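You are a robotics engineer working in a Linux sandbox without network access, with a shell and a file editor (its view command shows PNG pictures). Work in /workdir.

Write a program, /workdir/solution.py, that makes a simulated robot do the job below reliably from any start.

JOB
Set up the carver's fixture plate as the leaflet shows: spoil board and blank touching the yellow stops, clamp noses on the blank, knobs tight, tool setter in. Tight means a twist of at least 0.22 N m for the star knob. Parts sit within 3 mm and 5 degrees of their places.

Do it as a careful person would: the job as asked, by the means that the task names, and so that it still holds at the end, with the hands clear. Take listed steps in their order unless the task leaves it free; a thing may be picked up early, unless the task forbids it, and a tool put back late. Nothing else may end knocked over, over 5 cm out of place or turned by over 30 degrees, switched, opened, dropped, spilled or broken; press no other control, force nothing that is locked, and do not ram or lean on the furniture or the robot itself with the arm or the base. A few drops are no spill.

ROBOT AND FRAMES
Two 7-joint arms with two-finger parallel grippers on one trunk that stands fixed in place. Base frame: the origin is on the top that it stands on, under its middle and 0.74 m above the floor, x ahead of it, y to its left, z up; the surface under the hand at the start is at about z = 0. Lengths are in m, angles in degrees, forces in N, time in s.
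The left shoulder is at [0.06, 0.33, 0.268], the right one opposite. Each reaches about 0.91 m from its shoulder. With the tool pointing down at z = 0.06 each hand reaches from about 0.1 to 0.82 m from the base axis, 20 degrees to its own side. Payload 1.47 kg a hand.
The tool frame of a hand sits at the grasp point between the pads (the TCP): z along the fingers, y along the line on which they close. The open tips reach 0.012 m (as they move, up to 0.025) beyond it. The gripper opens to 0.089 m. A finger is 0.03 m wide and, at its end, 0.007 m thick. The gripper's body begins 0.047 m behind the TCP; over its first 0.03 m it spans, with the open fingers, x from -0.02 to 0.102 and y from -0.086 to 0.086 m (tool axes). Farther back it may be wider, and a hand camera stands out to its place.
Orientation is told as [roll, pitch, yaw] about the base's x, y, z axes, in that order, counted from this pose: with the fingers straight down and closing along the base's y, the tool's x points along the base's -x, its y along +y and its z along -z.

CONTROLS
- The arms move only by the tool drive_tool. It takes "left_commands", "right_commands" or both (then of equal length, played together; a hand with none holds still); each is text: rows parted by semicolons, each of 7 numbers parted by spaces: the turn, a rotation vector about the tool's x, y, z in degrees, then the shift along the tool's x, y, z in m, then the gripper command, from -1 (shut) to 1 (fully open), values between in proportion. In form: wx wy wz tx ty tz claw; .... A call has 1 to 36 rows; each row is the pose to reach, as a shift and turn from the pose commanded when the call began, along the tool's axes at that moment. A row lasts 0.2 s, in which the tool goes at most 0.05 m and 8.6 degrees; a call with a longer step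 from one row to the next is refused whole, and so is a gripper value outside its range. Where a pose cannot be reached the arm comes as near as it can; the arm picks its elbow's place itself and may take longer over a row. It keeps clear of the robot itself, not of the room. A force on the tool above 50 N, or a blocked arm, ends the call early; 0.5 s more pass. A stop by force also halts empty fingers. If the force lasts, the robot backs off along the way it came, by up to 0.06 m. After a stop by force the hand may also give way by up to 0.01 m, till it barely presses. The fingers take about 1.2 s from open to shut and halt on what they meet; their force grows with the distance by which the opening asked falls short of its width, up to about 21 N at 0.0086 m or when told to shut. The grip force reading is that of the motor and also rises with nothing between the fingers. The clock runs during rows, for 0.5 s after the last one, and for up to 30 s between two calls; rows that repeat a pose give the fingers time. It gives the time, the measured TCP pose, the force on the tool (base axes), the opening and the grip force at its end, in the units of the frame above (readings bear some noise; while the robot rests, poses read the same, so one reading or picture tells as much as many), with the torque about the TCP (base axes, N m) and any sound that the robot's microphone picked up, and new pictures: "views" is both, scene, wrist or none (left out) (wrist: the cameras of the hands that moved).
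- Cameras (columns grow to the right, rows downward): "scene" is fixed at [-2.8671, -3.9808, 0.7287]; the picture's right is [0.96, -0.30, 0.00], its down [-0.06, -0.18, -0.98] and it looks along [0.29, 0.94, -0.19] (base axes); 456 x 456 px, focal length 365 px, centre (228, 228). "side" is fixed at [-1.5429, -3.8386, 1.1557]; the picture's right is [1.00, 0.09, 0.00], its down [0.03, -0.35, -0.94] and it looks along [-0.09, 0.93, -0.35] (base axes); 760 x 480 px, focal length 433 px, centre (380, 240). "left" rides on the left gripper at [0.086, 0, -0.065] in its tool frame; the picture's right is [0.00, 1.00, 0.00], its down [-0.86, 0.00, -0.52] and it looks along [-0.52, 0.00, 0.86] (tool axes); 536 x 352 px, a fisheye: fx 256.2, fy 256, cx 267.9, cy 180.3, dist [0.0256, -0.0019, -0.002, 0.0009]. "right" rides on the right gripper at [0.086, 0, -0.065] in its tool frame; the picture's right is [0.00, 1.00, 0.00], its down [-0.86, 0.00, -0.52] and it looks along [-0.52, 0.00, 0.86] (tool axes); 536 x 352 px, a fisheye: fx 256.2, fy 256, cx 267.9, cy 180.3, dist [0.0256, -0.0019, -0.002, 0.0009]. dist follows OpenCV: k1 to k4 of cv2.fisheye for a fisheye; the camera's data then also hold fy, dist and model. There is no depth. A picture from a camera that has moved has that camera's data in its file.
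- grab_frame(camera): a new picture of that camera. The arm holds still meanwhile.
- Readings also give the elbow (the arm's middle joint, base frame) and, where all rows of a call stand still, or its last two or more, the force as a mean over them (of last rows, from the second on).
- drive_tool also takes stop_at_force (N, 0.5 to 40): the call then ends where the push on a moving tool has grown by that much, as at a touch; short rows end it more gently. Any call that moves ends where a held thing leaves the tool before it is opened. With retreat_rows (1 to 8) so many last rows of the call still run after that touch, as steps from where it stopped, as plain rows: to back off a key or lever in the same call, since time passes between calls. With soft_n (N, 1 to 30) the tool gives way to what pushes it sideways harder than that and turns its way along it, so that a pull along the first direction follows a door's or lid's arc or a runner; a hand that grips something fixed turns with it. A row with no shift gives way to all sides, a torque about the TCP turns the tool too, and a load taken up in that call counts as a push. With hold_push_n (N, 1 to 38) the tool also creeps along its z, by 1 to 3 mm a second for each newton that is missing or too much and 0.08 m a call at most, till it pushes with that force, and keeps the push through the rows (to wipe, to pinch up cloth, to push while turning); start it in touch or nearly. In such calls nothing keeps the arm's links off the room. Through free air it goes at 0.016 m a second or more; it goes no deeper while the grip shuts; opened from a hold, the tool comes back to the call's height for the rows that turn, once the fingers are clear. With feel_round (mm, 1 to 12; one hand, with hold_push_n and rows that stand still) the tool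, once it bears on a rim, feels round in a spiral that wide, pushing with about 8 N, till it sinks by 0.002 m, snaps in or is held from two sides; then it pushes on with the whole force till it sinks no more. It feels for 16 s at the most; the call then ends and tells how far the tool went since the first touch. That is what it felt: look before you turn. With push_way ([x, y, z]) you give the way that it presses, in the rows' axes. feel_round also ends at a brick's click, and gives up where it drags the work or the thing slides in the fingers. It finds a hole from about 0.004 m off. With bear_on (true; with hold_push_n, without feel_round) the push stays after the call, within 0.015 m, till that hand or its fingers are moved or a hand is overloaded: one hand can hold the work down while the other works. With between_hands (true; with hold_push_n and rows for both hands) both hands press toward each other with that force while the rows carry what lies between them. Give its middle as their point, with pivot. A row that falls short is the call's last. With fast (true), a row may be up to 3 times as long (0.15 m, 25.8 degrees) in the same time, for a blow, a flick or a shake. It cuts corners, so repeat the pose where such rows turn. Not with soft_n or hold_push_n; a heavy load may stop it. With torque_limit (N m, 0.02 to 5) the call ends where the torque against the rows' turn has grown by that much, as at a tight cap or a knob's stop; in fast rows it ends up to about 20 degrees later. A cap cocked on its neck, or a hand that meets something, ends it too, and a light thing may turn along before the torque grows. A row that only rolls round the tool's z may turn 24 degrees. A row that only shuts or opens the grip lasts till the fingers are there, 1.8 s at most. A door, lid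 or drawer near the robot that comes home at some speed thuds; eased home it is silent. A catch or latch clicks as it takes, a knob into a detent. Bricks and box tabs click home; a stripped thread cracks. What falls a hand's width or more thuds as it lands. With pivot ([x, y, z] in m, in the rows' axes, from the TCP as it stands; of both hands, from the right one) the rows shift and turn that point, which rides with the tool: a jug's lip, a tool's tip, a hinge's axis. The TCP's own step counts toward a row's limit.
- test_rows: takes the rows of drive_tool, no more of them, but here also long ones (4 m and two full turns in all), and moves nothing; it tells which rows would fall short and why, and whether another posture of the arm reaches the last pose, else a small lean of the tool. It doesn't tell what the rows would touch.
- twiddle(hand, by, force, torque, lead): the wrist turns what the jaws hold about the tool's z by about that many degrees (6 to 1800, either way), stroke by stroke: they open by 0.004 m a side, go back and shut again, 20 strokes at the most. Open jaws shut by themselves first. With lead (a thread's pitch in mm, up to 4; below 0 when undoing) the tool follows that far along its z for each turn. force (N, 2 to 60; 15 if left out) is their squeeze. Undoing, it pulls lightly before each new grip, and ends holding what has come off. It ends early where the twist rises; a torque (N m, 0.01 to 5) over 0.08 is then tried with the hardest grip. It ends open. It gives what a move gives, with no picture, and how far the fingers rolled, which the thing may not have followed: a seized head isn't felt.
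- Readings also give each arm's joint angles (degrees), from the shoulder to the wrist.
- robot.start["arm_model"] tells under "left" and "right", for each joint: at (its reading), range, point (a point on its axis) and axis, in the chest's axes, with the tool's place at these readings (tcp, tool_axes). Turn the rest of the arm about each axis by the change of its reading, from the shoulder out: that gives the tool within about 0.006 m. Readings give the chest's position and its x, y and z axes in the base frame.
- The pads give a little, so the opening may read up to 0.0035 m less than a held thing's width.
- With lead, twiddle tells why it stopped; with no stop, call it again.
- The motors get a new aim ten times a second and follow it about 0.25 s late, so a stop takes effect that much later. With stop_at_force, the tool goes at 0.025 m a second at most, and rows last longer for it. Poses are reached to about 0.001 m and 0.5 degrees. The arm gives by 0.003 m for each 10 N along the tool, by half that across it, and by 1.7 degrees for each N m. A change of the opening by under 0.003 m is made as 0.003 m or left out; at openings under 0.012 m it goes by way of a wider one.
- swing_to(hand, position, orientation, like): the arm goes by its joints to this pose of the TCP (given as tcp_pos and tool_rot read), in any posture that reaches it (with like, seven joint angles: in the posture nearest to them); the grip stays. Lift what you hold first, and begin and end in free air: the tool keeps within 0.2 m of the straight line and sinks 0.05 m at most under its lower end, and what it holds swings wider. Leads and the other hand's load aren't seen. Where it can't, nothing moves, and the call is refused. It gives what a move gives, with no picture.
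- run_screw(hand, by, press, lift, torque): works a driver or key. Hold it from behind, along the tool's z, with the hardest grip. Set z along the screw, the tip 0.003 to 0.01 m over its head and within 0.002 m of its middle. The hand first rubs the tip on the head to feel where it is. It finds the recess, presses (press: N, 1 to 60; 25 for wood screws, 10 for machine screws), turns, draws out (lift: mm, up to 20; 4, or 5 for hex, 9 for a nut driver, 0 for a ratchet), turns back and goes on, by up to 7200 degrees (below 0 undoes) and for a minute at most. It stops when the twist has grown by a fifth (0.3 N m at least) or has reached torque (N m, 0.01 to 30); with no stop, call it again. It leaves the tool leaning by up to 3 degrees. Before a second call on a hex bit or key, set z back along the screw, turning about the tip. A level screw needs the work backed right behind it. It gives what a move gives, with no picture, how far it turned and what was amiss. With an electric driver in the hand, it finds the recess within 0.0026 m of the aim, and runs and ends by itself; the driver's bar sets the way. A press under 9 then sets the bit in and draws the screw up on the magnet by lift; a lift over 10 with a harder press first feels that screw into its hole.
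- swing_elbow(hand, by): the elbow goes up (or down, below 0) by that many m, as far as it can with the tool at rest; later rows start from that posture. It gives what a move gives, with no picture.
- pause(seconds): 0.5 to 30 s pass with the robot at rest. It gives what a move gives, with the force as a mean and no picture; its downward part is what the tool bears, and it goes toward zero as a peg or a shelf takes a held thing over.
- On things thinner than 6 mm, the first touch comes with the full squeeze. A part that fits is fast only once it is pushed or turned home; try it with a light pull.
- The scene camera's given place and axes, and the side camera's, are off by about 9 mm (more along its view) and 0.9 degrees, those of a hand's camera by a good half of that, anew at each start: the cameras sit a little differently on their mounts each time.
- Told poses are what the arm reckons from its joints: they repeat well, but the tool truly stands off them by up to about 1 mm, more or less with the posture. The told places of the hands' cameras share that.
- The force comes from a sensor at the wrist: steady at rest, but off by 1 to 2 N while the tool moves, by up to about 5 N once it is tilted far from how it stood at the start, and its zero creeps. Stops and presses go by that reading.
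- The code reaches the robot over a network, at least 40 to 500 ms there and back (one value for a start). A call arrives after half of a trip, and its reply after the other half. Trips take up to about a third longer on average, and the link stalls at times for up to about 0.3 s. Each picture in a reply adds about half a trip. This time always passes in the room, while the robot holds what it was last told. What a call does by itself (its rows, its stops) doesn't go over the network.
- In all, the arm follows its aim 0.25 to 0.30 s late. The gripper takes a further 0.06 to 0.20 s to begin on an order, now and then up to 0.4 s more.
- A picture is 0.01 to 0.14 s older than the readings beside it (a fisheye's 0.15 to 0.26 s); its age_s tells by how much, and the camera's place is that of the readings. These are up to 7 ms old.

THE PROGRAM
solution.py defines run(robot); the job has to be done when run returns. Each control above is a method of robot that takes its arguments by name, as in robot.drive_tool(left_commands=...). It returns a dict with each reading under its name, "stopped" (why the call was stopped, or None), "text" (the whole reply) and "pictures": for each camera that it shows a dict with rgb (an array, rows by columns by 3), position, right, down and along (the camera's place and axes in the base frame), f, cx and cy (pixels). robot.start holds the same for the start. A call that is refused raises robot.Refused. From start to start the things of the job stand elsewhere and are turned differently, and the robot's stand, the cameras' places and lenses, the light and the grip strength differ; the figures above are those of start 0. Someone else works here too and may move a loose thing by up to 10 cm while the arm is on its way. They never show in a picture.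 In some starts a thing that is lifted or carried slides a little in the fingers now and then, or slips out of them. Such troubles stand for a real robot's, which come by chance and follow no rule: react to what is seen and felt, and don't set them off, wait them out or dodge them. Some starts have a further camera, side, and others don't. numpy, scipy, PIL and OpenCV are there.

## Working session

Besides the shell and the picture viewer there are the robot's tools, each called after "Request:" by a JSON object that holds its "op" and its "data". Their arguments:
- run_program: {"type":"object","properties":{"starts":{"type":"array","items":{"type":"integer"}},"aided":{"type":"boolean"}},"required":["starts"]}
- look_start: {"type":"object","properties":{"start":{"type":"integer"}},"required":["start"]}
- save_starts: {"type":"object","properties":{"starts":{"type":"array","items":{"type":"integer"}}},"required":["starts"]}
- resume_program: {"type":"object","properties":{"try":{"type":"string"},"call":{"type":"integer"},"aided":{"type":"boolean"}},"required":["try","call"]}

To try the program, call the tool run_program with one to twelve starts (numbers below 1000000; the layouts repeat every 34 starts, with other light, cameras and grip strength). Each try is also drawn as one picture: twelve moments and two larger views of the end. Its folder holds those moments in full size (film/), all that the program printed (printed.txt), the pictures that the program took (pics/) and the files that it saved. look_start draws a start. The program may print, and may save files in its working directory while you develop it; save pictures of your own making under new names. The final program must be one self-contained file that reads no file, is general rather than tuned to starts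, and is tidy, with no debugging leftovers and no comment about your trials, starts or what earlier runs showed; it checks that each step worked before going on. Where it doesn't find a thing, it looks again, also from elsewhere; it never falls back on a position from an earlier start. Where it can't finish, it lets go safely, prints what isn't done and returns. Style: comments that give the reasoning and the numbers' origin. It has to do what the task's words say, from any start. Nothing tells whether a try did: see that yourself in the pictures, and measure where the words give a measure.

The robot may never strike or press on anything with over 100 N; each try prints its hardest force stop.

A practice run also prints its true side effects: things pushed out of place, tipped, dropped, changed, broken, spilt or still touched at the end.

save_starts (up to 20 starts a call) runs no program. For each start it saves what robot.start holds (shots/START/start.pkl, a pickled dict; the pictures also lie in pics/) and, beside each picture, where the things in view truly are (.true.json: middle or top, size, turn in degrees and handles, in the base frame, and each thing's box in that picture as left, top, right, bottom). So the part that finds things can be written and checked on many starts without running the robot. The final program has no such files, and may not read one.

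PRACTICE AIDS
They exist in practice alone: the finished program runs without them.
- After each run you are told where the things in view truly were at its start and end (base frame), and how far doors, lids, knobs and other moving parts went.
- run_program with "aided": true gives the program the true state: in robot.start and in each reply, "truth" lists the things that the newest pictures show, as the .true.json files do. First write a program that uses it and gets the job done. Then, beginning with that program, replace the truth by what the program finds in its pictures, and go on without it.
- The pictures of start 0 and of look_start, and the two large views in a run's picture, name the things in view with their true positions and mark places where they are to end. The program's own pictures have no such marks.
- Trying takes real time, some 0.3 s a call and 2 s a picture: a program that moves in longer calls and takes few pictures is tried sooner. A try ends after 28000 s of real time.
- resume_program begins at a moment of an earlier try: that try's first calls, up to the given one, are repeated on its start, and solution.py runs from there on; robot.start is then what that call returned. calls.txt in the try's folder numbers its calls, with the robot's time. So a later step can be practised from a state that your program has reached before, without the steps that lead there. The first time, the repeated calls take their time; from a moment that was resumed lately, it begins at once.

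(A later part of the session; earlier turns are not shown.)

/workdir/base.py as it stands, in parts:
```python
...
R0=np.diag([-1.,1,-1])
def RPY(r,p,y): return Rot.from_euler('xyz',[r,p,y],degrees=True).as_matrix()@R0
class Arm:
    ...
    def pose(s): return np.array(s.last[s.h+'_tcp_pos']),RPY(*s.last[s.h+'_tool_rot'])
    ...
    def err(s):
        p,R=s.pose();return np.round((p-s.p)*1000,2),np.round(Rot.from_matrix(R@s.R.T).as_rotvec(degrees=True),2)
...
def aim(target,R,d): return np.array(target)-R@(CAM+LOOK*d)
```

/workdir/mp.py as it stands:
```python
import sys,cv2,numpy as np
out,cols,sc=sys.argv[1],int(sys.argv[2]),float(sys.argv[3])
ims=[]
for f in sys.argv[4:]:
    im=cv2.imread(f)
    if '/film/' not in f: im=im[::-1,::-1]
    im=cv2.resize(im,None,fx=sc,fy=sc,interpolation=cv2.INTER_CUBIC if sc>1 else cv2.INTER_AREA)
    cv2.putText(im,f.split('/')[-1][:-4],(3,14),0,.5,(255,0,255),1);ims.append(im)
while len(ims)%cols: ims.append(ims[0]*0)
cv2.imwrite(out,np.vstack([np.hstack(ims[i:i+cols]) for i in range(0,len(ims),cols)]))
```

View /workdir/runs/004_start0/film.png

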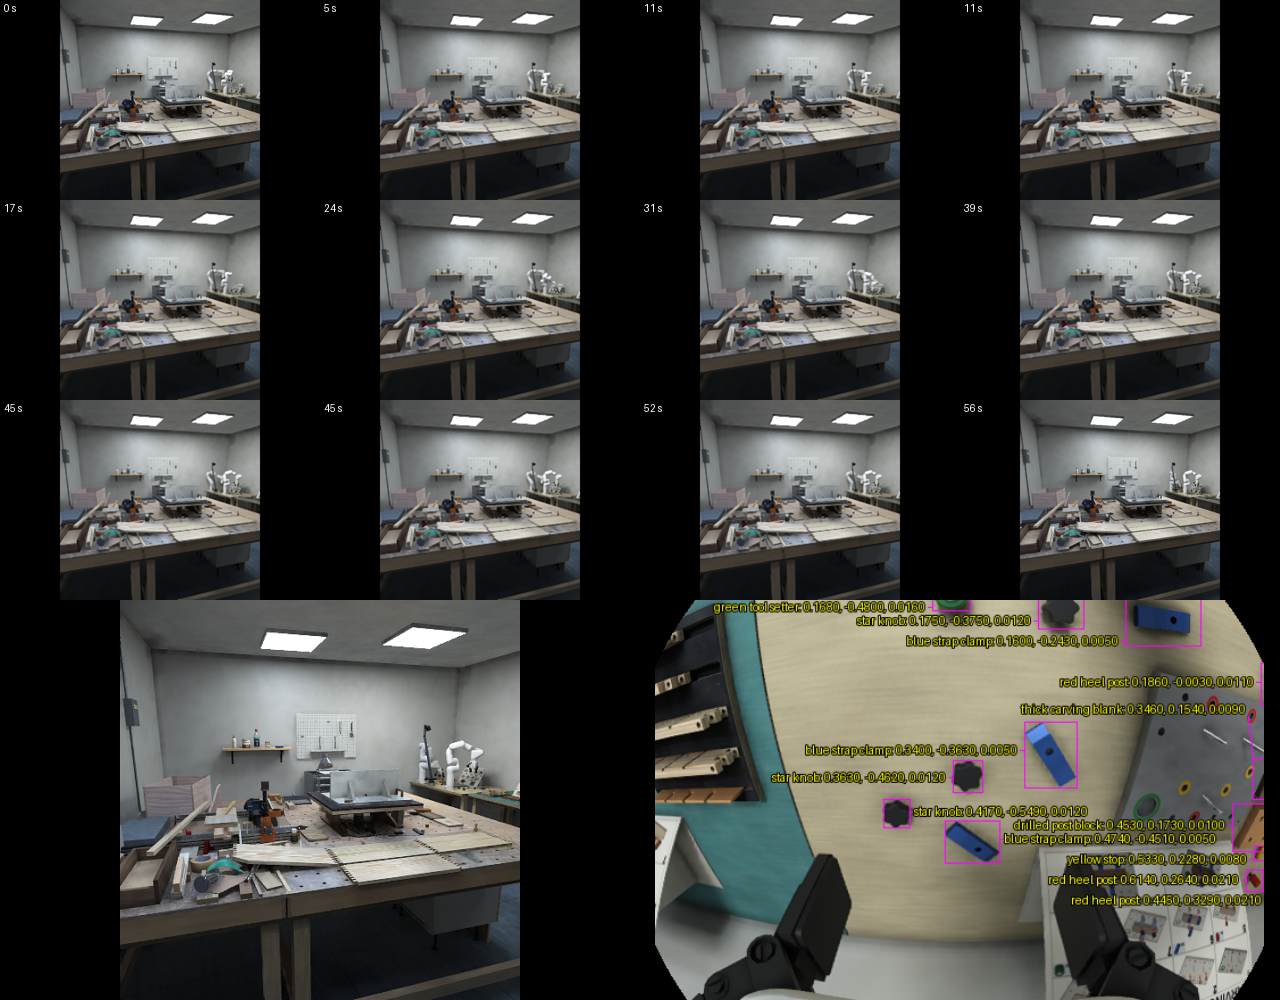

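```bash
cd /workdir; ls runs/004_start0/pics/*.png runs/004_start0/film | xargs -n1 basename | tr '\n' ' '; python3 mp.py v/a.png 3 1 $(ls runs/004_start0/pics/*t.png | tail -n +3)
```

```text
000_left.png 000_right.png 000_scene.png 000_side.png 001_right.png 002_right.png 005_right.png 006_right.png 008_right.png 009_right.png 010_right.png 012_right.png 013_right.png 014_right.png 016_right.png 018_right.png 021_left.png 022_left.png 024_left.png 027_left.png 029_left.png 031_left.png film: 00_0s.png 01_5s.png 02_11s.png 03_11s.png 04_17s.png 05_24s.png 06_31s.png 07_39s.png 08_45s.png 09_45s.png 10_52s.png 11_56s.png 
```

View /workdir/v/a.png

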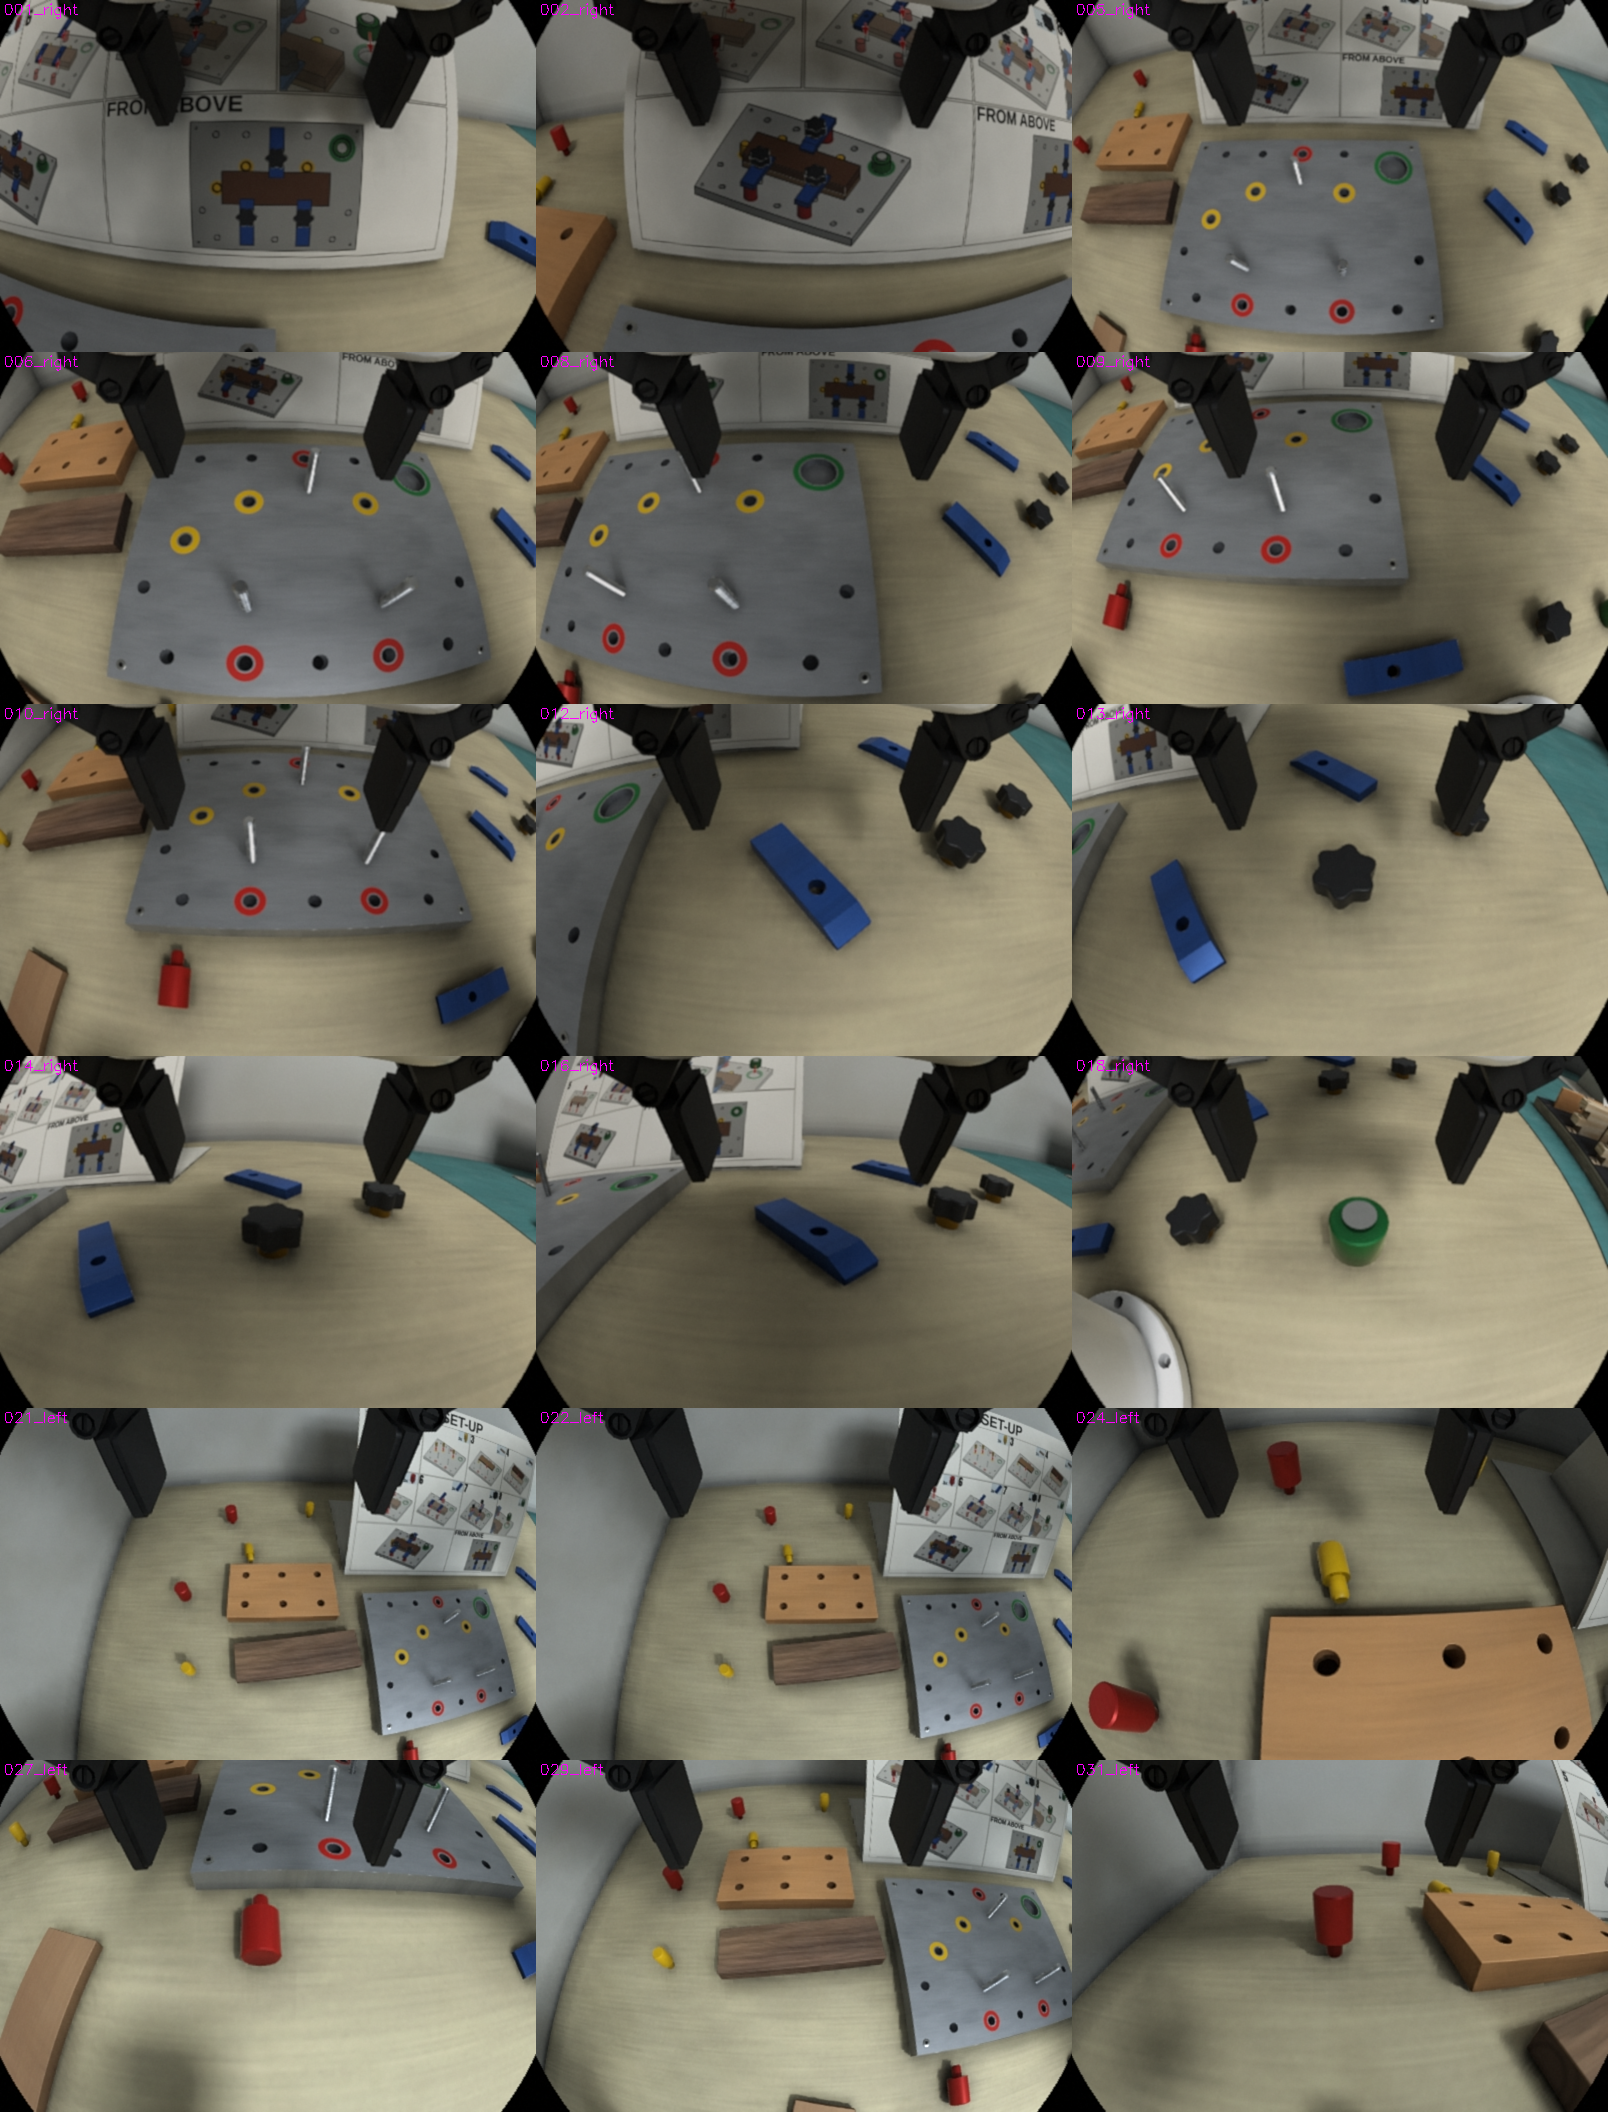

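```bash
cd /workdir; cat > cam.py <<'E'
import numpy as np,cv2,pickle,json
def proj(c,P):
    R=np.array([c['right'],c['down'],c['along']]);q=(np.asarray(P)-c['position'])@R.T
    r=np.hypot(q[...,0],q[...,1])+1e-12;th=np.arctan2(r,q[...,2]);k=c['dist'];t2=th*th
    d=th*(1+t2*(k[0]+t2*(k[1]+t2*(k[2]+t2*k[3]))))/r
    return np.stack([c['cx']+c['f']*q[...,0]*d,c['cy']+c['fy']*q[...,1]*d],-1),th
def ortho(c,x0,x1,y0,y1,res,z=0):
    X,Y=np.meshgrid(np.arange(x1,x0,-res),np.arange(y1,y0,-res),indexing='ij')
    uv,th=proj(c,np.stack([X,Y,X*0+z],-1));uv[th>1.3]=-9
    return cv2.remap(c['rgb'],uv[...,0].astype('f4'),uv[...,1].astype('f4'),cv2.INTER_LINEAR)
def start(s): return pickle.load(open(f'shots/{s}/start.pkl','rb'))
def truth(s):
    th={}
    for c in start(s)['pictures']:
        for t in json.load(open(f'shots/{s}/pics/000_{c}.true.json'))['things']: th[(t['name'],tuple(t['centre']))]=t
    return list(th.values())
E
python3 -c "
from cam import *
from base import *
ims=[]
for s in (0,13,5,28):
  d=start(s);row=[]
  for h in('left','right'):
    im=ortho(d['pictures'][h],-0.2,1.0,-0.9,1.1,0.003)
    for y in np.arange(-0.9,1.1,0.1): cv2.line(im,(int((1.1-y)/.003),0),(int((1.1-y)/.003),400 if abs(y*2-round(y*2))<.01 else 8),(255,0,255),1)
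    for x in np.arange(-0.2,1.0,0.1): cv2.line(im,(0,int((1-x)/.003)),(700 if abs(x*2-round(x*2))<.01 else 8,int((1-x)/.003)),(255,0,255),1)
    row.append(im)
  ims.append(np.hstack(row))
cv2.imwrite('v/a.png',np.vstack(ims)[:,:,::-1])
for s in range(0,34,3):
  d=start(s)
  for h in('left','right'):
    c=d['pictures'][h];R=RPY(*d[h+'_tool_rot'])
    print(s,h,np.round(R.T@(c['position']-d[h+'_tcp_pos']),4),np.round(R.T@c['along'],4),c['f'],c['fy'],c['cx'],c['cy'],c['dist'],d[h+'_joint angles'])
"
```

```text
0 left [ 0.0859 -0.0002 -0.0649] [-5.164e-01  1.000e-04  8.564e-01] 256.2 256.0 267.9 180.3 [ 0.0256 -0.0019 -0.002   0.0009] [26.2, -28.0, 1.5, 120.0, 0.7, 87.9, -152.5]
0 right [ 0.0857  0.0005 -0.0644] [-5.167e-01 -4.000e-04  8.561e-01] 256.2 256.0 267.9 180.3 [ 0.0256 -0.0019 -0.002   0.0009] [59.1, -26.0, -21.4, 120.3, -9.3, 84.2, -139.4]
3 left [ 0.0863 -0.0006 -0.0652] [-5.17e-01 -7.00e-04  8.56e-01] 256.2 256.0 267.9 180.3 [ 0.0256 -0.0019 -0.002   0.0009] [-46.0, -36.1, 23.4, 133.0, 13.6, 81.1, 151.1]
3 right [ 0.085   0.0003 -0.0638] [-5.169e-01 -5.000e-04  8.561e-01] 256.2 256.0 267.9 180.3 [ 0.0256 -0.0019 -0.002   0.0009] [45.1, 4.5, 4.2, 94.0, -0.3, 81.4, -130.6]
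6 left [ 0.0862 -0.0001 -0.0649] [-5.178e-01  7.000e-04  8.555e-01] 256.2 256.0 267.9 180.3 [ 0.0256 -0.0019 -0.002   0.0009] [-83.4, -36.9, -4.1, 138.5, -2.5, 78.3, 93.8]
6 right [ 0.0864  0.0006 -0.064 ] [-0.5176  0.0009  0.8556] 256.2 256.0 267.9 180.3 [ 0.0256 -0.0019 -0.002   0.0009] [44.7, 5.1, 4.7, 89.0, -0.4, 86.0, -130.7]
9 left [ 0.0867  0.0003 -0.065 ] [-5.180e-01  4.000e-04  8.554e-01] 256.2 256.0 267.9 180.3 [ 0.0256 -0.0019 -0.002   0.0009] [-55.6, -24.5, 16.7, 121.2, 6.9, 82.4, 138.8]
9 right [ 0.0866 -0.0013 -0.0637] [-0.5182  0.0015  0.8553] 256.2 256.0 267.9 180.3 [ 0.0256 -0.0019 -0.002   0.0009] [-73.3, 52.9, 97.8, 109.6, -52.6, 84.3, -142.9]
12 left [ 0.0863  0.     -0.0653] [-0.5161  0.      0.8566] 256.2 256.0 267.9 180.3 [ 0.0256 -0.0019 -0.002   0.0009] [-56.0, -28.4, 26.6, 125.0, 12.5, 81.1, 145.8]
12 right [ 0.0853 -0.     -0.0643] [-5.166e-01  1.000e-04  8.562e-01] 256.2 256.0 267.9 180.3 [ 0.0256 -0.0019 -0.002   0.0009] [44.9, 6.2, 5.9, 96.6, -0.7, 77.3, -129.3]
15 left [ 0.0858 -0.0002 -0.0639] [-5.17e-01 -5.00e-04  8.56e-01] 256.2 256.0 267.9 180.3 [ 0.0256 -0.0019 -0.002   0.0009] [-45.4, -38.3, 20.4, 127.5, 12.5, 89.1, 150.7]
15 right [ 0.0853 -0.001  -0.0641] [-5.177e-01  6.000e-04  8.555e-01] 256.2 256.0 267.9 180.3 [ 0.0256 -0.0019 -0.002   0.0009] [41.4, 18.5, 5.4, 87.3, -1.8, 74.3, -132.9]
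18 left [ 0.0865  0.0006 -0.065 ] [-5.163e-01  6.000e-04  8.564e-01] 256.2 256.0 267.9 180.3 [ 0.0256 -0.0019 -0.002   0.0009] [48.9, -25.1, -26.1, 128.4, -11.2, 74.7, -152.0]
18 right [ 0.0862 -0.0008 -0.0627] [-5.166e-01  1.000e-04  8.562e-01] 256.2 256.0 267.9 180.3 [ 0.0256 -0.0019 -0.002   0.0009] [37.6, -11.1, 1.6, 115.9, 0.3, 75.1, -141.0]
21 left [ 0.0867 -0.0003 -0.0644] [-5.164e-01  4.000e-04  8.564e-01] 256.2 256.0 267.9 180.3 [ 0.0256 -0.0019 -0.002   0.0009] [23.2, -31.0, 2.7, 127.5, 1.4, 83.6, -154.6]
21 right [ 0.0858  0.001  -0.064 ] [-5.150e-01 -4.000e-04  8.572e-01] 256.2 256.0 267.9 180.3 [ 0.0256 -0.0019 -0.002   0.0009] [47.5, -17.3, -10.0, 115.7, -3.0, 81.4, -141.7]
24 left [ 0.0866  0.     -0.065 ] [-0.5164  0.0009  0.8563] 256.2 256.0 267.9 180.3 [ 0.0256 -0.0019 -0.002   0.0009] [-48.0, -26.7, 15.9, 117.6, 7.0, 88.2, 146.0]
24 right [ 0.0857 -0.001  -0.0642] [-0.5167  0.001   0.8562] 256.2 256.0 267.9 180.3 [ 0.0256 -0.0019 -0.002   0.0009] [29.7, 9.5, 11.4, 95.9, -1.9, 74.7, -138.6]
27 left [ 0.0865  0.     -0.0652] [-0.5173 -0.0009  0.8559] 256.2 256.0 267.9 180.3 [ 0.0256 -0.0019 -0.002   0.0009] [54.2, -35.9, -34.0, 123.6, -19.2, 87.6, -153.5]
27 right [ 0.0853 -0.0004 -0.064 ] [-0.5171 -0.001   0.8559] 256.2 256.0 267.9 180.3 [ 0.0256 -0.0019 -0.002   0.0009] [36.9, -7.0, -7.8, 116.4, -1.0, 70.5, -150.6]
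30 left [ 0.0862 -0.0002 -0.0651] [-0.5168  0.0009  0.8561] 256.2 256.0 267.9 180.3 [ 0.0256 -0.0019 -0.002   0.0009] [59.7, -39.9, -36.3, 133.5, -22.7, 81.0, -146.0]
30 right [ 0.0854 -0.0009 -0.064 ] [-0.5168  0.0009  0.8561] 256.2 256.0 267.9 180.3 [ 0.0256 -0.0019 -0.002   0.0009] [63.3, -23.4, -24.6, 122.9, -9.7, 78.6, -137.5]
33 left [ 0.0864  0.0004 -0.0654] [-5.162e-01 -4.000e-04  8.565e-01] 256.2 256.0 267.9 180.3 [ 0.0256 -0.0019 -0.002   0.0009] [-70.2, -18.5, 37.0, 113.0, 11.1, 82.1, 143.8]
33 right [ 0.087  -0.0009 -0.0641] [-0.5148 -0.0009  0.8573] 256.2 256.0 267.9 180.3 [ 0.0256 -0.0019 -0.002   0.0009] [29.4, 10.0, 11.9, 97.3, -2.0, 72.9, -138.2]
```

View /workdir/v/a.png

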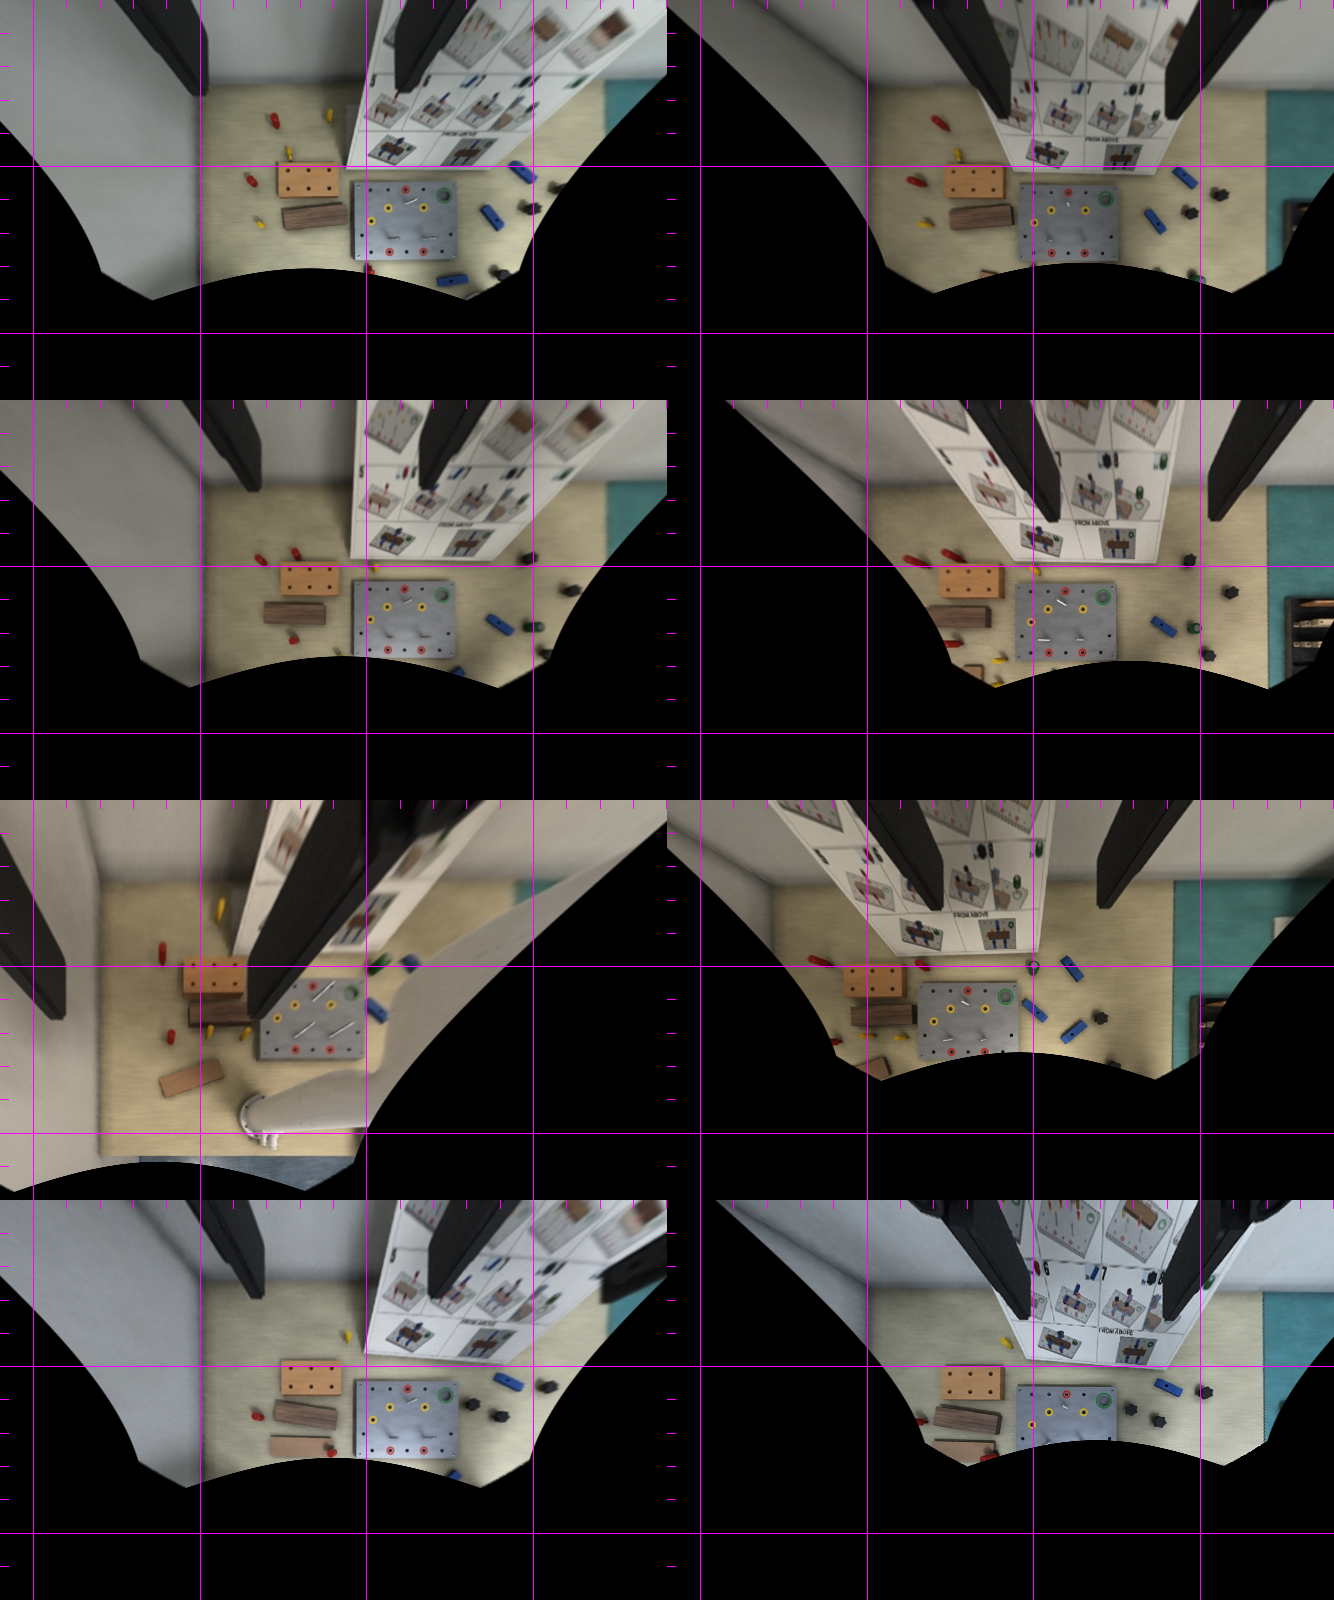

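```bash
cd /workdir; cat > kin.py <<'E'
import numpy as np
from scipy.spatial.transform import Rotation as Rot
class Kin:
    def __init__(s,start,h):
        m=start['arm_model'][h];C=np.array(start['chest axes']).T;o=np.array(start['chest position'])
        s.q0=np.radians(m['at']);s.lim=np.radians(m['range'])
        s.pt=np.array(m['point'])@C.T+o;s.ax=np.array(m['axis'])@C.T;s.ax/=np.linalg.norm(s.ax,axis=1)[:,None]
        s.tcp=C@m['tcp']+o;s.R=Rot.from_matrix(C@np.array(m['tool_axes']).T).as_matrix()
        s.K=np.array([np.cross(np.eye(3),a) for a in s.ax]);s.K2=s.K@s.K
    def fk(s,q):
        q=np.atleast_2d(q);n=len(q);R=np.tile(np.eye(3),(n,1,1));t=np.zeros((n,3));P=[];A=[]
        for j in range(7):
            P.append(R@s.pt[j]+t);A.append(R@s.ax[j]);d=(q[:,j]-s.q0[j])[:,None,None]
            R=R@(np.eye(3)+np.sin(d)*s.K[j]+(1-np.cos(d))*s.K2[j]);t=P[-1]-R@s.pt[j]
        return R@s.tcp+t,R@s.R,np.stack(P,1),np.stack(A,1)
    def ik(s,p,R,q,it=40):
        q=np.atleast_2d(q).astype(float).copy()
        for _ in range(it):
            tp,tR,P,A=s.fk(q)
            e=np.hstack([p-tp,0.3*Rot.from_matrix(R@tR.transpose(0,2,1)).as_rotvec()])
            if np.abs(e).max()<1e-5:break
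            J=np.concatenate([np.cross(A,tp[:,None]-P),0.3*A],2).transpose(0,2,1)
            dq=(J.transpose(0,2,1)@np.linalg.solve(J@J.transpose(0,2,1)+1e-5*np.eye(6),e[...,None]))[...,0]
            q+=dq/np.maximum(1,np.abs(dq).max(1,keepdims=True)/0.3)
        return q,np.linalg.norm(e,axis=1)
E
cat > e3.py <<'E'
def rpy(R): return list(Rot.from_matrix(R@R0).as_euler('xyz',degrees=True))
def run(robot):
    L,Rr=Arm(robot,'left'),Arm(robot,'right')
    log=[]
    a=Rr;K=Kin(robot.start,'right')
    def Q(a): return np.radians(a.last[a.h+'_joint angles'])
    def go(p,R,tag='',**k):
        q=Q(a);p0,R_0=a.p,a.R;t0=a.last['time_s']
        w=Rot.from_matrix(R_0.T@R).as_rotvec()
        for f in np.linspace(0,1,30): q=K.ik(p0+(np.array(p)-p0)*f,R_0@Rot.from_rotvec(w*f).as_matrix(),q)[0][0]
        r=a.go(p,R,hold=2,**k);r.pop('truth',0);log.append((tag,a.h,r))
        print(tag,'t',round(r['time_s']-t0,1),'got',r[a.h+'_joint angles'],'minnorm',np.degrees(q).round(0),a.err(),'fk',((K.fk(Q(a))[0][0]-a.pose()[0])*1000).round(1))
    def sw(p,R,off=0):
        h=np.arctan2(p[1]-K.pt[0][1],p[0]-0.06);sg=K.ax[0][2]
        yaw=np.radians(rpy(R)[2]);j7=(sg*(h-yaw))%(2*np.pi)-np.pi
        q=K.ik(np.array(p),R,[sg*h+off,0.2,-off,2.2,0,0.8,j7])[0][0];t0=a.last['time_s']
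        try:
            a.last=robot.swing_to(hand=a.h,position=list(p),orientation=rpy(R),like=list(np.degrees(q)))
        except robot.Refused as e: print('refused',e);return
        a.p,a.R=np.array(p),R
        print('swing t',round(a.last['time_s']-t0,1),'like',np.degrees(q).round(0),'got',a.last[a.h+'_joint angles'],a.err(),a.last['stopped'],a.last['text'][:80].replace('\n','|'))
    c=np.array([0.33,-0.1,0.012])
    a=L;K=Kin(robot.start,'left');sw([0.36,0.25,0.3],RPY(0,0,90))
    a=Rr;K=Kin(robot.start,'right')
    for yaw,d,dy in((0,0.3,0),(-45,0.25,0),(-90,0.25,0),(-135,0.25,0),(-180,0.27,0),(-270,0.25,0),(-200,0.22,0),(-90,0.2,0.05),(-90,0.2,-0.08),(0,0.2,0.07),(0,0.2,-0.07)):
        R=RPY(0,0,yaw);go(aim(c+[0,dy,0],R,d),R,'cal',views='wrist')
    for R in (RPY(0,-25,0),RPY(0,25,0),RPY(25,0,0),RPY(-25,0,0),RPY(0,-30,-90)):
        go(aim(c,R,0.25),R,'cal',views='wrist')
    sw([0.3,-0.55,0.2],RPY(0,0,-90));sw([0.3,-0.55,0.2],RPY(0,0,-90),0.5);sw([0.3,-0.55,0.2],RPY(0,0,-300));sw([0.25,-0.35,0.12],RPY(0,0,-90))
    sw([0.56,-0.56,0.12],RPY(0,0,-90))
    for g in (1,0.6,0.2,-0.2,-0.6,-1):
        a.go([0.56,-0.56,0.04],g=g,hold=7,views='wrist');log.append(('open',a.h,a.last));t0=a.last['time_s']
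        r=a.go([0.56,-0.56,0.0],stop_at_force=3)
        print('touch',g,r['right_opening'],r['right_tcp_pos'],r['right_force'],round(r['time_s']-t0,1))
        a.go([0.56,-0.56,0.04])
    pickle.dump(log,open('log.pkl','wb'))
    print('.'*1500)
E
cat base.py kin.py e3.py > solution.py
```

```text
(no output)
```

Request:
{"op": "run_program", "data": {"starts": [0]}}

```text
start 0: the program ran to its end; ended at 101 s after 40 calls; force stops 0; side effects: none; picture: runs/005_start0/film.png
truly, at the start (base frame, m): yellow stop middle [0.533, 0.228, 0.008], turned -79.0 degrees; red heel post middle [0.614, 0.264, 0.021], turned 148.0 degrees; blue strap clamp middle [0.474, -0.451, 0.005], turned -41.0 degrees; yellow stop middle [0.325, 0.307, 0.018], turned 171.0 degrees; red heel post middle [0.186, -0.003, 0.011], turned 91.0 degrees; blue strap clamp middle [0.34, -0.363, 0.005], turned 128.0 degrees; yellow stop middle [0.629, 0.112, 0.018], turned 94.0 degrees; red heel post middle [0.445, 0.329, 0.021], turned 36.0 degrees; blue strap clamp middle [0.16, -0.243, 0.005], turned 8.0 degrees; spoil board middle [0.095, 0.149, 0.005], turned 168.0 degrees; thick carving blank middle [0.346, 0.154, 0.009], turned -84.0 degrees; green tool setter middle [0.168, -0.48, 0.016], turned 41.0 degrees; star knob middle [0.363, -0.462, 0.012], turned 110.0 degrees; star knob middle [0.417, -0.549, 0.012], turned 112.0 degrees; star knob middle [0.175, -0.375, 0.012], turned -22.0 degrees; leaflet middle [0.581, -0.148, 0.133], turned -91.0 degrees
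truly, at the end (base frame, m): yellow stop middle [0.533, 0.228, 0.008], turned -79.0 degrees; red heel post middle [0.614, 0.264, 0.021], turned 148.0 degrees; blue strap clamp middle [0.474, -0.451, 0.005], turned -41.0 degrees; yellow stop middle [0.325, 0.307, 0.018], turned 171.0 degrees; red heel post middle [0.186, -0.003, 0.011], turned 91.0 degrees; blue strap clamp middle [0.34, -0.363, 0.005], turned 128.0 degrees; yellow stop middle [0.629, 0.112, 0.018], turned 94.0 degrees; red heel post middle [0.445, 0.329, 0.021], turned 36.0 degrees; blue strap clamp middle [0.16, -0.243, 0.005], turned 8.0 degrees; spoil board middle [0.095, 0.149, 0.005], turned 168.0 degrees; thick carving blank middle [0.346, 0.154, 0.009], turned -84.0 degrees; green tool setter middle [0.168, -0.48, 0.016], turned 41.0 degrees; star knob middle [0.363, -0.462, 0.012], turned 110.0 degrees; star knob middle [0.417, -0.549, 0.012], turned 112.0 degrees; star knob middle [0.175, -0.375, 0.012], turned -22.0 degrees; drilled post block middle [0.453, 0.173, 0.01], turned -90.0 degrees
ong as the tool got
touch 0.6 0.0712 [0.5599, -0.5598, 0.0186] [-0.3, 0.5, 1.0] 2.2
STOP stopped in row 1 (right hand): the force on the tool changed by as much as was asked; the commanded pose now lies on the row's line, as far along as the tool got
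touch 0.2 0.0532 [0.56, -0.5598, 0.0224] [-0.1, 0.6, 0.9] 2.0
STOP stopped in row 1 (right hand): the force on the tool changed by as much as was asked; the commanded pose now lies on the row's line, as far along as the tool got
touch -0.2 0.036 [0.5596, -0.5599, 0.0246] [-0.6, 0.2, 0.7] 1.9
STOP stopped in row 1 (right hand): the force on the tool changed by as much as was asked; the commanded pose now lies on the row's line, as far along as the tool got
touch -0.6 0.018 [0.5604, -0.5597, 0.0254] [0.0, 0.3, 0.4] 1.9
STOP stopped in row 1 (right hand): the force on the tool changed by as much as was asked; the commanded pose now lies on the row's line, as far along as the tool got
touch -1 0.0 [0.5595, -0.561, 0.0246] [0.0, 0.1, 0.3] 1.9
............................................................................................................................................................................................................................................................................................................................................................................................................................................................................................................................................................................................................................................................................................................................................................................................................................................................................................................................................................................................................................................................................................................................................................................................................................................................................................................................................................................................................................................................................................................................................................
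```

```bash
cd /workdir; cut -c1-260 $(ls -d runs/* | tail -1)/printed.txt
```

```text
swing t 2.4 like [ 15. -33.   0. 135.  -0.  78. -75.] got [14.7, -33.0, 0.2, 134.9, 0.0, 78.3, -74.9] (array([0.3, 0. , 0.2]), array([0.2, 0.2, 0.2])) None time_s: 2.4|left_tcp_pos: [0.3603, 0.25, 0.3002]|left_tool_rot: [0.2, -0.2, 90.2
cal t 4.6 got [61.7, -32.3, -11.7, 149.8, -7.0, 62.1, -125.0] minnorm [  62.  -32.  -12.  150.   -7.   62. -125.] (array([-0.1, -0.1,  0.3]), array([0. , 0. , 0.1])) fk [-0.   0.3  0.3]
cal t 2.6 got [53.6, -17.4, -6.1, 146.2, -2.4, 51.2, -85.7] minnorm [ 54. -17.  -7. 146.  -3.  51. -86.] (array([ 0.01, -0.51,  0.2 ]), array([-0.14,  0.  , -0.  ])) fk [0.2 0.4 0.5]
cal t 2.6 got [46.9, -11.3, -1.5, 140.7, -0.7, 50.6, -44.0] minnorm [ 48. -11.  -2. 141.  -1.  51. -44.] (array([0.2, 0.1, 0.5]), array([-0.2, -0.2, -0.1])) fk [ 0.  -0.4 -0.2]
cal t 2.5 got [40.5, -8.6, 0.4, 138.0, 0.1, 50.6, -4.0] minnorm [ 41.  -9.  -0. 138.  -0.  51.  -4.] (array([ 0.19, -0.11,  0.1 ]), array([ 0. ,  0. , -0.2])) fk [0.  0.4 0.2]
cal t 2.6 got [33.9, -10.4, 1.3, 136.8, 0.6, 53.5, 34.7] minnorm [ 35. -10.   1. 137.   0.  54.  35.] (array([ 0.58, -0.4 ,  0.18]), array([0.3, 0. , 0.2])) fk [-0.3  0.2 -0.1]
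cal t 3.8 got [24.0, -23.2, 10.5, 150.9, 5.2, 52.0, 120.5] minnorm [ 23. -23.  12. 151.   6.  52. 120.] (array([ 0. , -0.2, -0.1]), array([ 0. , -0.1, -0. ])) fk [0.  0.2 0.4]
cal t 3.2 got [32.7, -11.3, 3.9, 145.4, 1.2, 46.0, 55.9] minnorm [ 34. -11.   3. 146.   1.  46.  56.] (array([ 0.24, -0.39,  0.48]), array([-0.03,  0.22, -0.2 ])) fk [0.3 0.6 0.1]
cal t 4.2 got [43.7, -3.3, 4.1, 140.4, 0.0, 43.0, -42.3] minnorm [ 45.  -3.   2. 140.   0.  43. -42.] (array([ 0.1, -0.2,  0.4]), array([-0.2, -0.1,  0. ])) fk [-0.3 -0.3 -0.1]
cal t 2.2 got [40.4, -19.9, -8.9, 156.5, -4.7, 43.3, -54.5] minnorm [ 37. -20.  -5. 157.  -2.  43. -56.] (array([-0.1,  0. , -0.3]), array([-0.2, -0.1,  0. ])) fk [-0.  -0.1  0. ]
cal t 3.7 got [58.6, -5.0, -8.7, 142.3, -1.4, 42.6, -128.7] minnorm [  60.   -5.  -10.  142.   -1.   43. -129.] (array([ 0.5, -0.3,  0.1]), array([-0.1, -0.2, -0.3])) fk [-0.1  0.1  0. ]
cal t 2.2 got [49.8, -25.2, -18.5, 159.8, -11.2, 44.7, -139.3] minnorm [  48.  -25.  -17.  160.  -10.   45. -140.] (array([ 0.1, -0.1,  0.1]), array([ 0.1, -0.2,  0.2])) fk [-0.5  0.2 -0.1]
cal t 2.2 got [52.8, -38.7, 16.3, 171.7, -21.4, 37.4, -97.5] minnorm [ 53. -39.  16. 172. -21.  37. -98.] (array([-0.66,  0.2 , -0.27]), array([ 0. , -0.1,  0.2])) fk [ 0.3 -0.3  0.3]
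cal t 2.8 got [53.9, 3.2, -23.8, 123.3, 14.0, 76.2, -156.2] minnorm [  54.    3.  -24.  123.   14.   76. -156.] (array([ 0.  , -0.2 , -0.11]), array([0.18, 0.  , 0.02])) fk [-0.1  0.2 -0. ]
cal t 2.4 got [43.6, -44.8, -24.9, 171.1, 8.5, 40.7, -162.2] minnorm [  43.  -45.  -25.  171.    9.   41. -162.] (array([ 0.1 ,  0.17, -0.14]), array([-0.,  0.,  0.])) fk [ 0.2 -0.   0.1]
cal t 2.8 got [49.2, 3.9, 10.6, 125.4, -13.6, 72.9, -113.4] minnorm [  50.    4.   10.  125.  -14.   73. -114.] (array([ 0.1 , -0.37, -0.24]), array([ 0.2, -0.2, -0.1])) fk [0.  0.5 0.3]
cal t 3.8 got [55.4, 21.2, 4.4, 107.6, -16.4, 78.4, -22.7] minnorm [ 57.  21.   3. 108. -16.  78. -23.] (array([ 0.4 , -0.54, -0.24]), array([-0.  , -0.09, -0.15])) fk [-0.1 -0.1  0.4]
swing t 3.4 like [ -43.  -27.   -0.  147.   -0.   60. -133.] got [-43.4, -26.8, 0.8, 147.1, 0.4, 59.7, -132.9] (array([-0.3,  0.3,  0. ]), array([ 0.1,  0. , -0. ])) None time_s: 51.6|left_tcp_pos: [0.3601, 0.2498, 0.2999]|left_tool_rot: [0.2, -0.2, 9
swing t 1.6 like [ -13.  -30.  -27.  147.  -15.   61. -119.] got [-12.2, -30.3, -27.7, 146.8, -15.6, 61.4, -119.1] (array([ 0.2,  0.6, -0.3]), array([-0.1, -0. ,  0.1])) None time_s: 53.2|left_tcp_pos: [0.3601, 0.2498, 0.2998]|left_tool_rot: [0.2, -0.2, 9
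swing t 4.9 like [-43. -27.  -0. 147.  -0.  60.  77.] got [-43.2, -26.8, 0.8, 147.2, 0.2, 59.6, 77.4] (array([-0.2,  0.4,  0. ]), array([-0.17,  0.1 ,  0.  ])) None time_s: 58.1|left_tcp_pos: [0.3601, 0.2498, 0.2999]|left_tool_rot: [0.2, -0.2, 9
swing t 4.4 like [ -6. -58.   0. 178.  -0.  61. -96.] got [-5.6, -58.6, -0.3, 177.7, -0.5, 60.8, -95.5] (array([-0.5,  0.3,  0.1]), array([-0.2, -0.1,  0. ])) None time_s: 62.5|left_tcp_pos: [0.3601, 0.2498, 0.2999]|left_tool_rot: [0.2, -0.2, 9
swing t 2.7 like [ -25.   22.   -0.  107.    0.   51. -115.] got [-24.7, 22.0, 0.0, 106.7, -0.1, 51.2, -114.6] (array([ 0.2, -0.6, -0.5]), array([-0.1,  0. , -0.1])) None time_s: 65.2|left_tcp_pos: [0.3602, 0.2497, 0.2999]|left_tool_rot: [0.2, -0.2, 9
STOP stopped in row 2 (right hand): the force on the tool changed by as much as was asked; the commanded pose now lies on the row's line, as far along as the tool got
touch 1 0.0887 [0.5603, -0.5601, 0.0124] [0.1, -0.3, 0.6] 2.5
STOP stopped in row 1 (right hand): the force on the tool changed by as much as was asked; the commanded pose now lies on the row's line, as far along as the tool got
touch 0.6 0.0712 [0.5599, -0.5598, 0.0186] [-0.3, 0.5, 1.0] 2.2
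STOP stopped in row 1 (right hand): the force on the tool changed by as much as was asked; the commanded pose now lies on the row's line, as far along as the tool got
touch 0.2 0.0532 [0.56, -0.5598, 0.0224] [-0.1, 0.6, 0.9] 2.0
STOP stopped in row 1 (right hand): the force on the tool changed by as much as was asked; the commanded pose now lies on the row's line, as far along as the tool got
touch -0.2 0.036 [0.5596, -0.5599, 0.0246] [-0.6, 0.2, 0.7] 1.9
STOP stopped in row 1 (right hand): the force on the tool changed by as much as was asked; the commanded pose now lies on the row's line, as far along as the tool got
touch -0.6 0.018 [0.5604, -0.5597, 0.0254] [0.0, 0.3, 0.4] 1.9
STOP stopped in row 1 (right hand): the force on the tool changed by as much as was asked; the commanded pose now lies on the row's line, as far along as the tool got
touch -1 0.0 [0.5595, -0.561, 0.0246] [0.0, 0.1, 0.3] 1.9
....................................................................................................................................................................................................................................................................
```

```bash
cd /workdir
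cat > ba.py <<'E'
from cam import *
from scipy.optimize import least_squares
from scipy.spatial.transform import Rotation as Rot
log=[r for t,h,r in pickle.load(open('runs/005_start0/log.pkl','rb')) if t=='cal']
cams=[r['pictures']['right'] for r in log]
def corr(c,x):
    R=np.array([c['right'],c['down'],c['along']]);c=dict(c)
    c['position']=c['position']+x[:3]@R;R=Rot.from_rotvec(x[3:6]).as_matrix()@R
    c['right'],c['down'],c['along']=R;return c
if __name__=='__main__':
    im=ortho(cams[0],0.2,0.47,-0.28,0.08,0.0004,0.016)
    cv2.imwrite('v/a.png',im[:,:,::-1])
E
python3 ba.py
```

```text
(no output)
```

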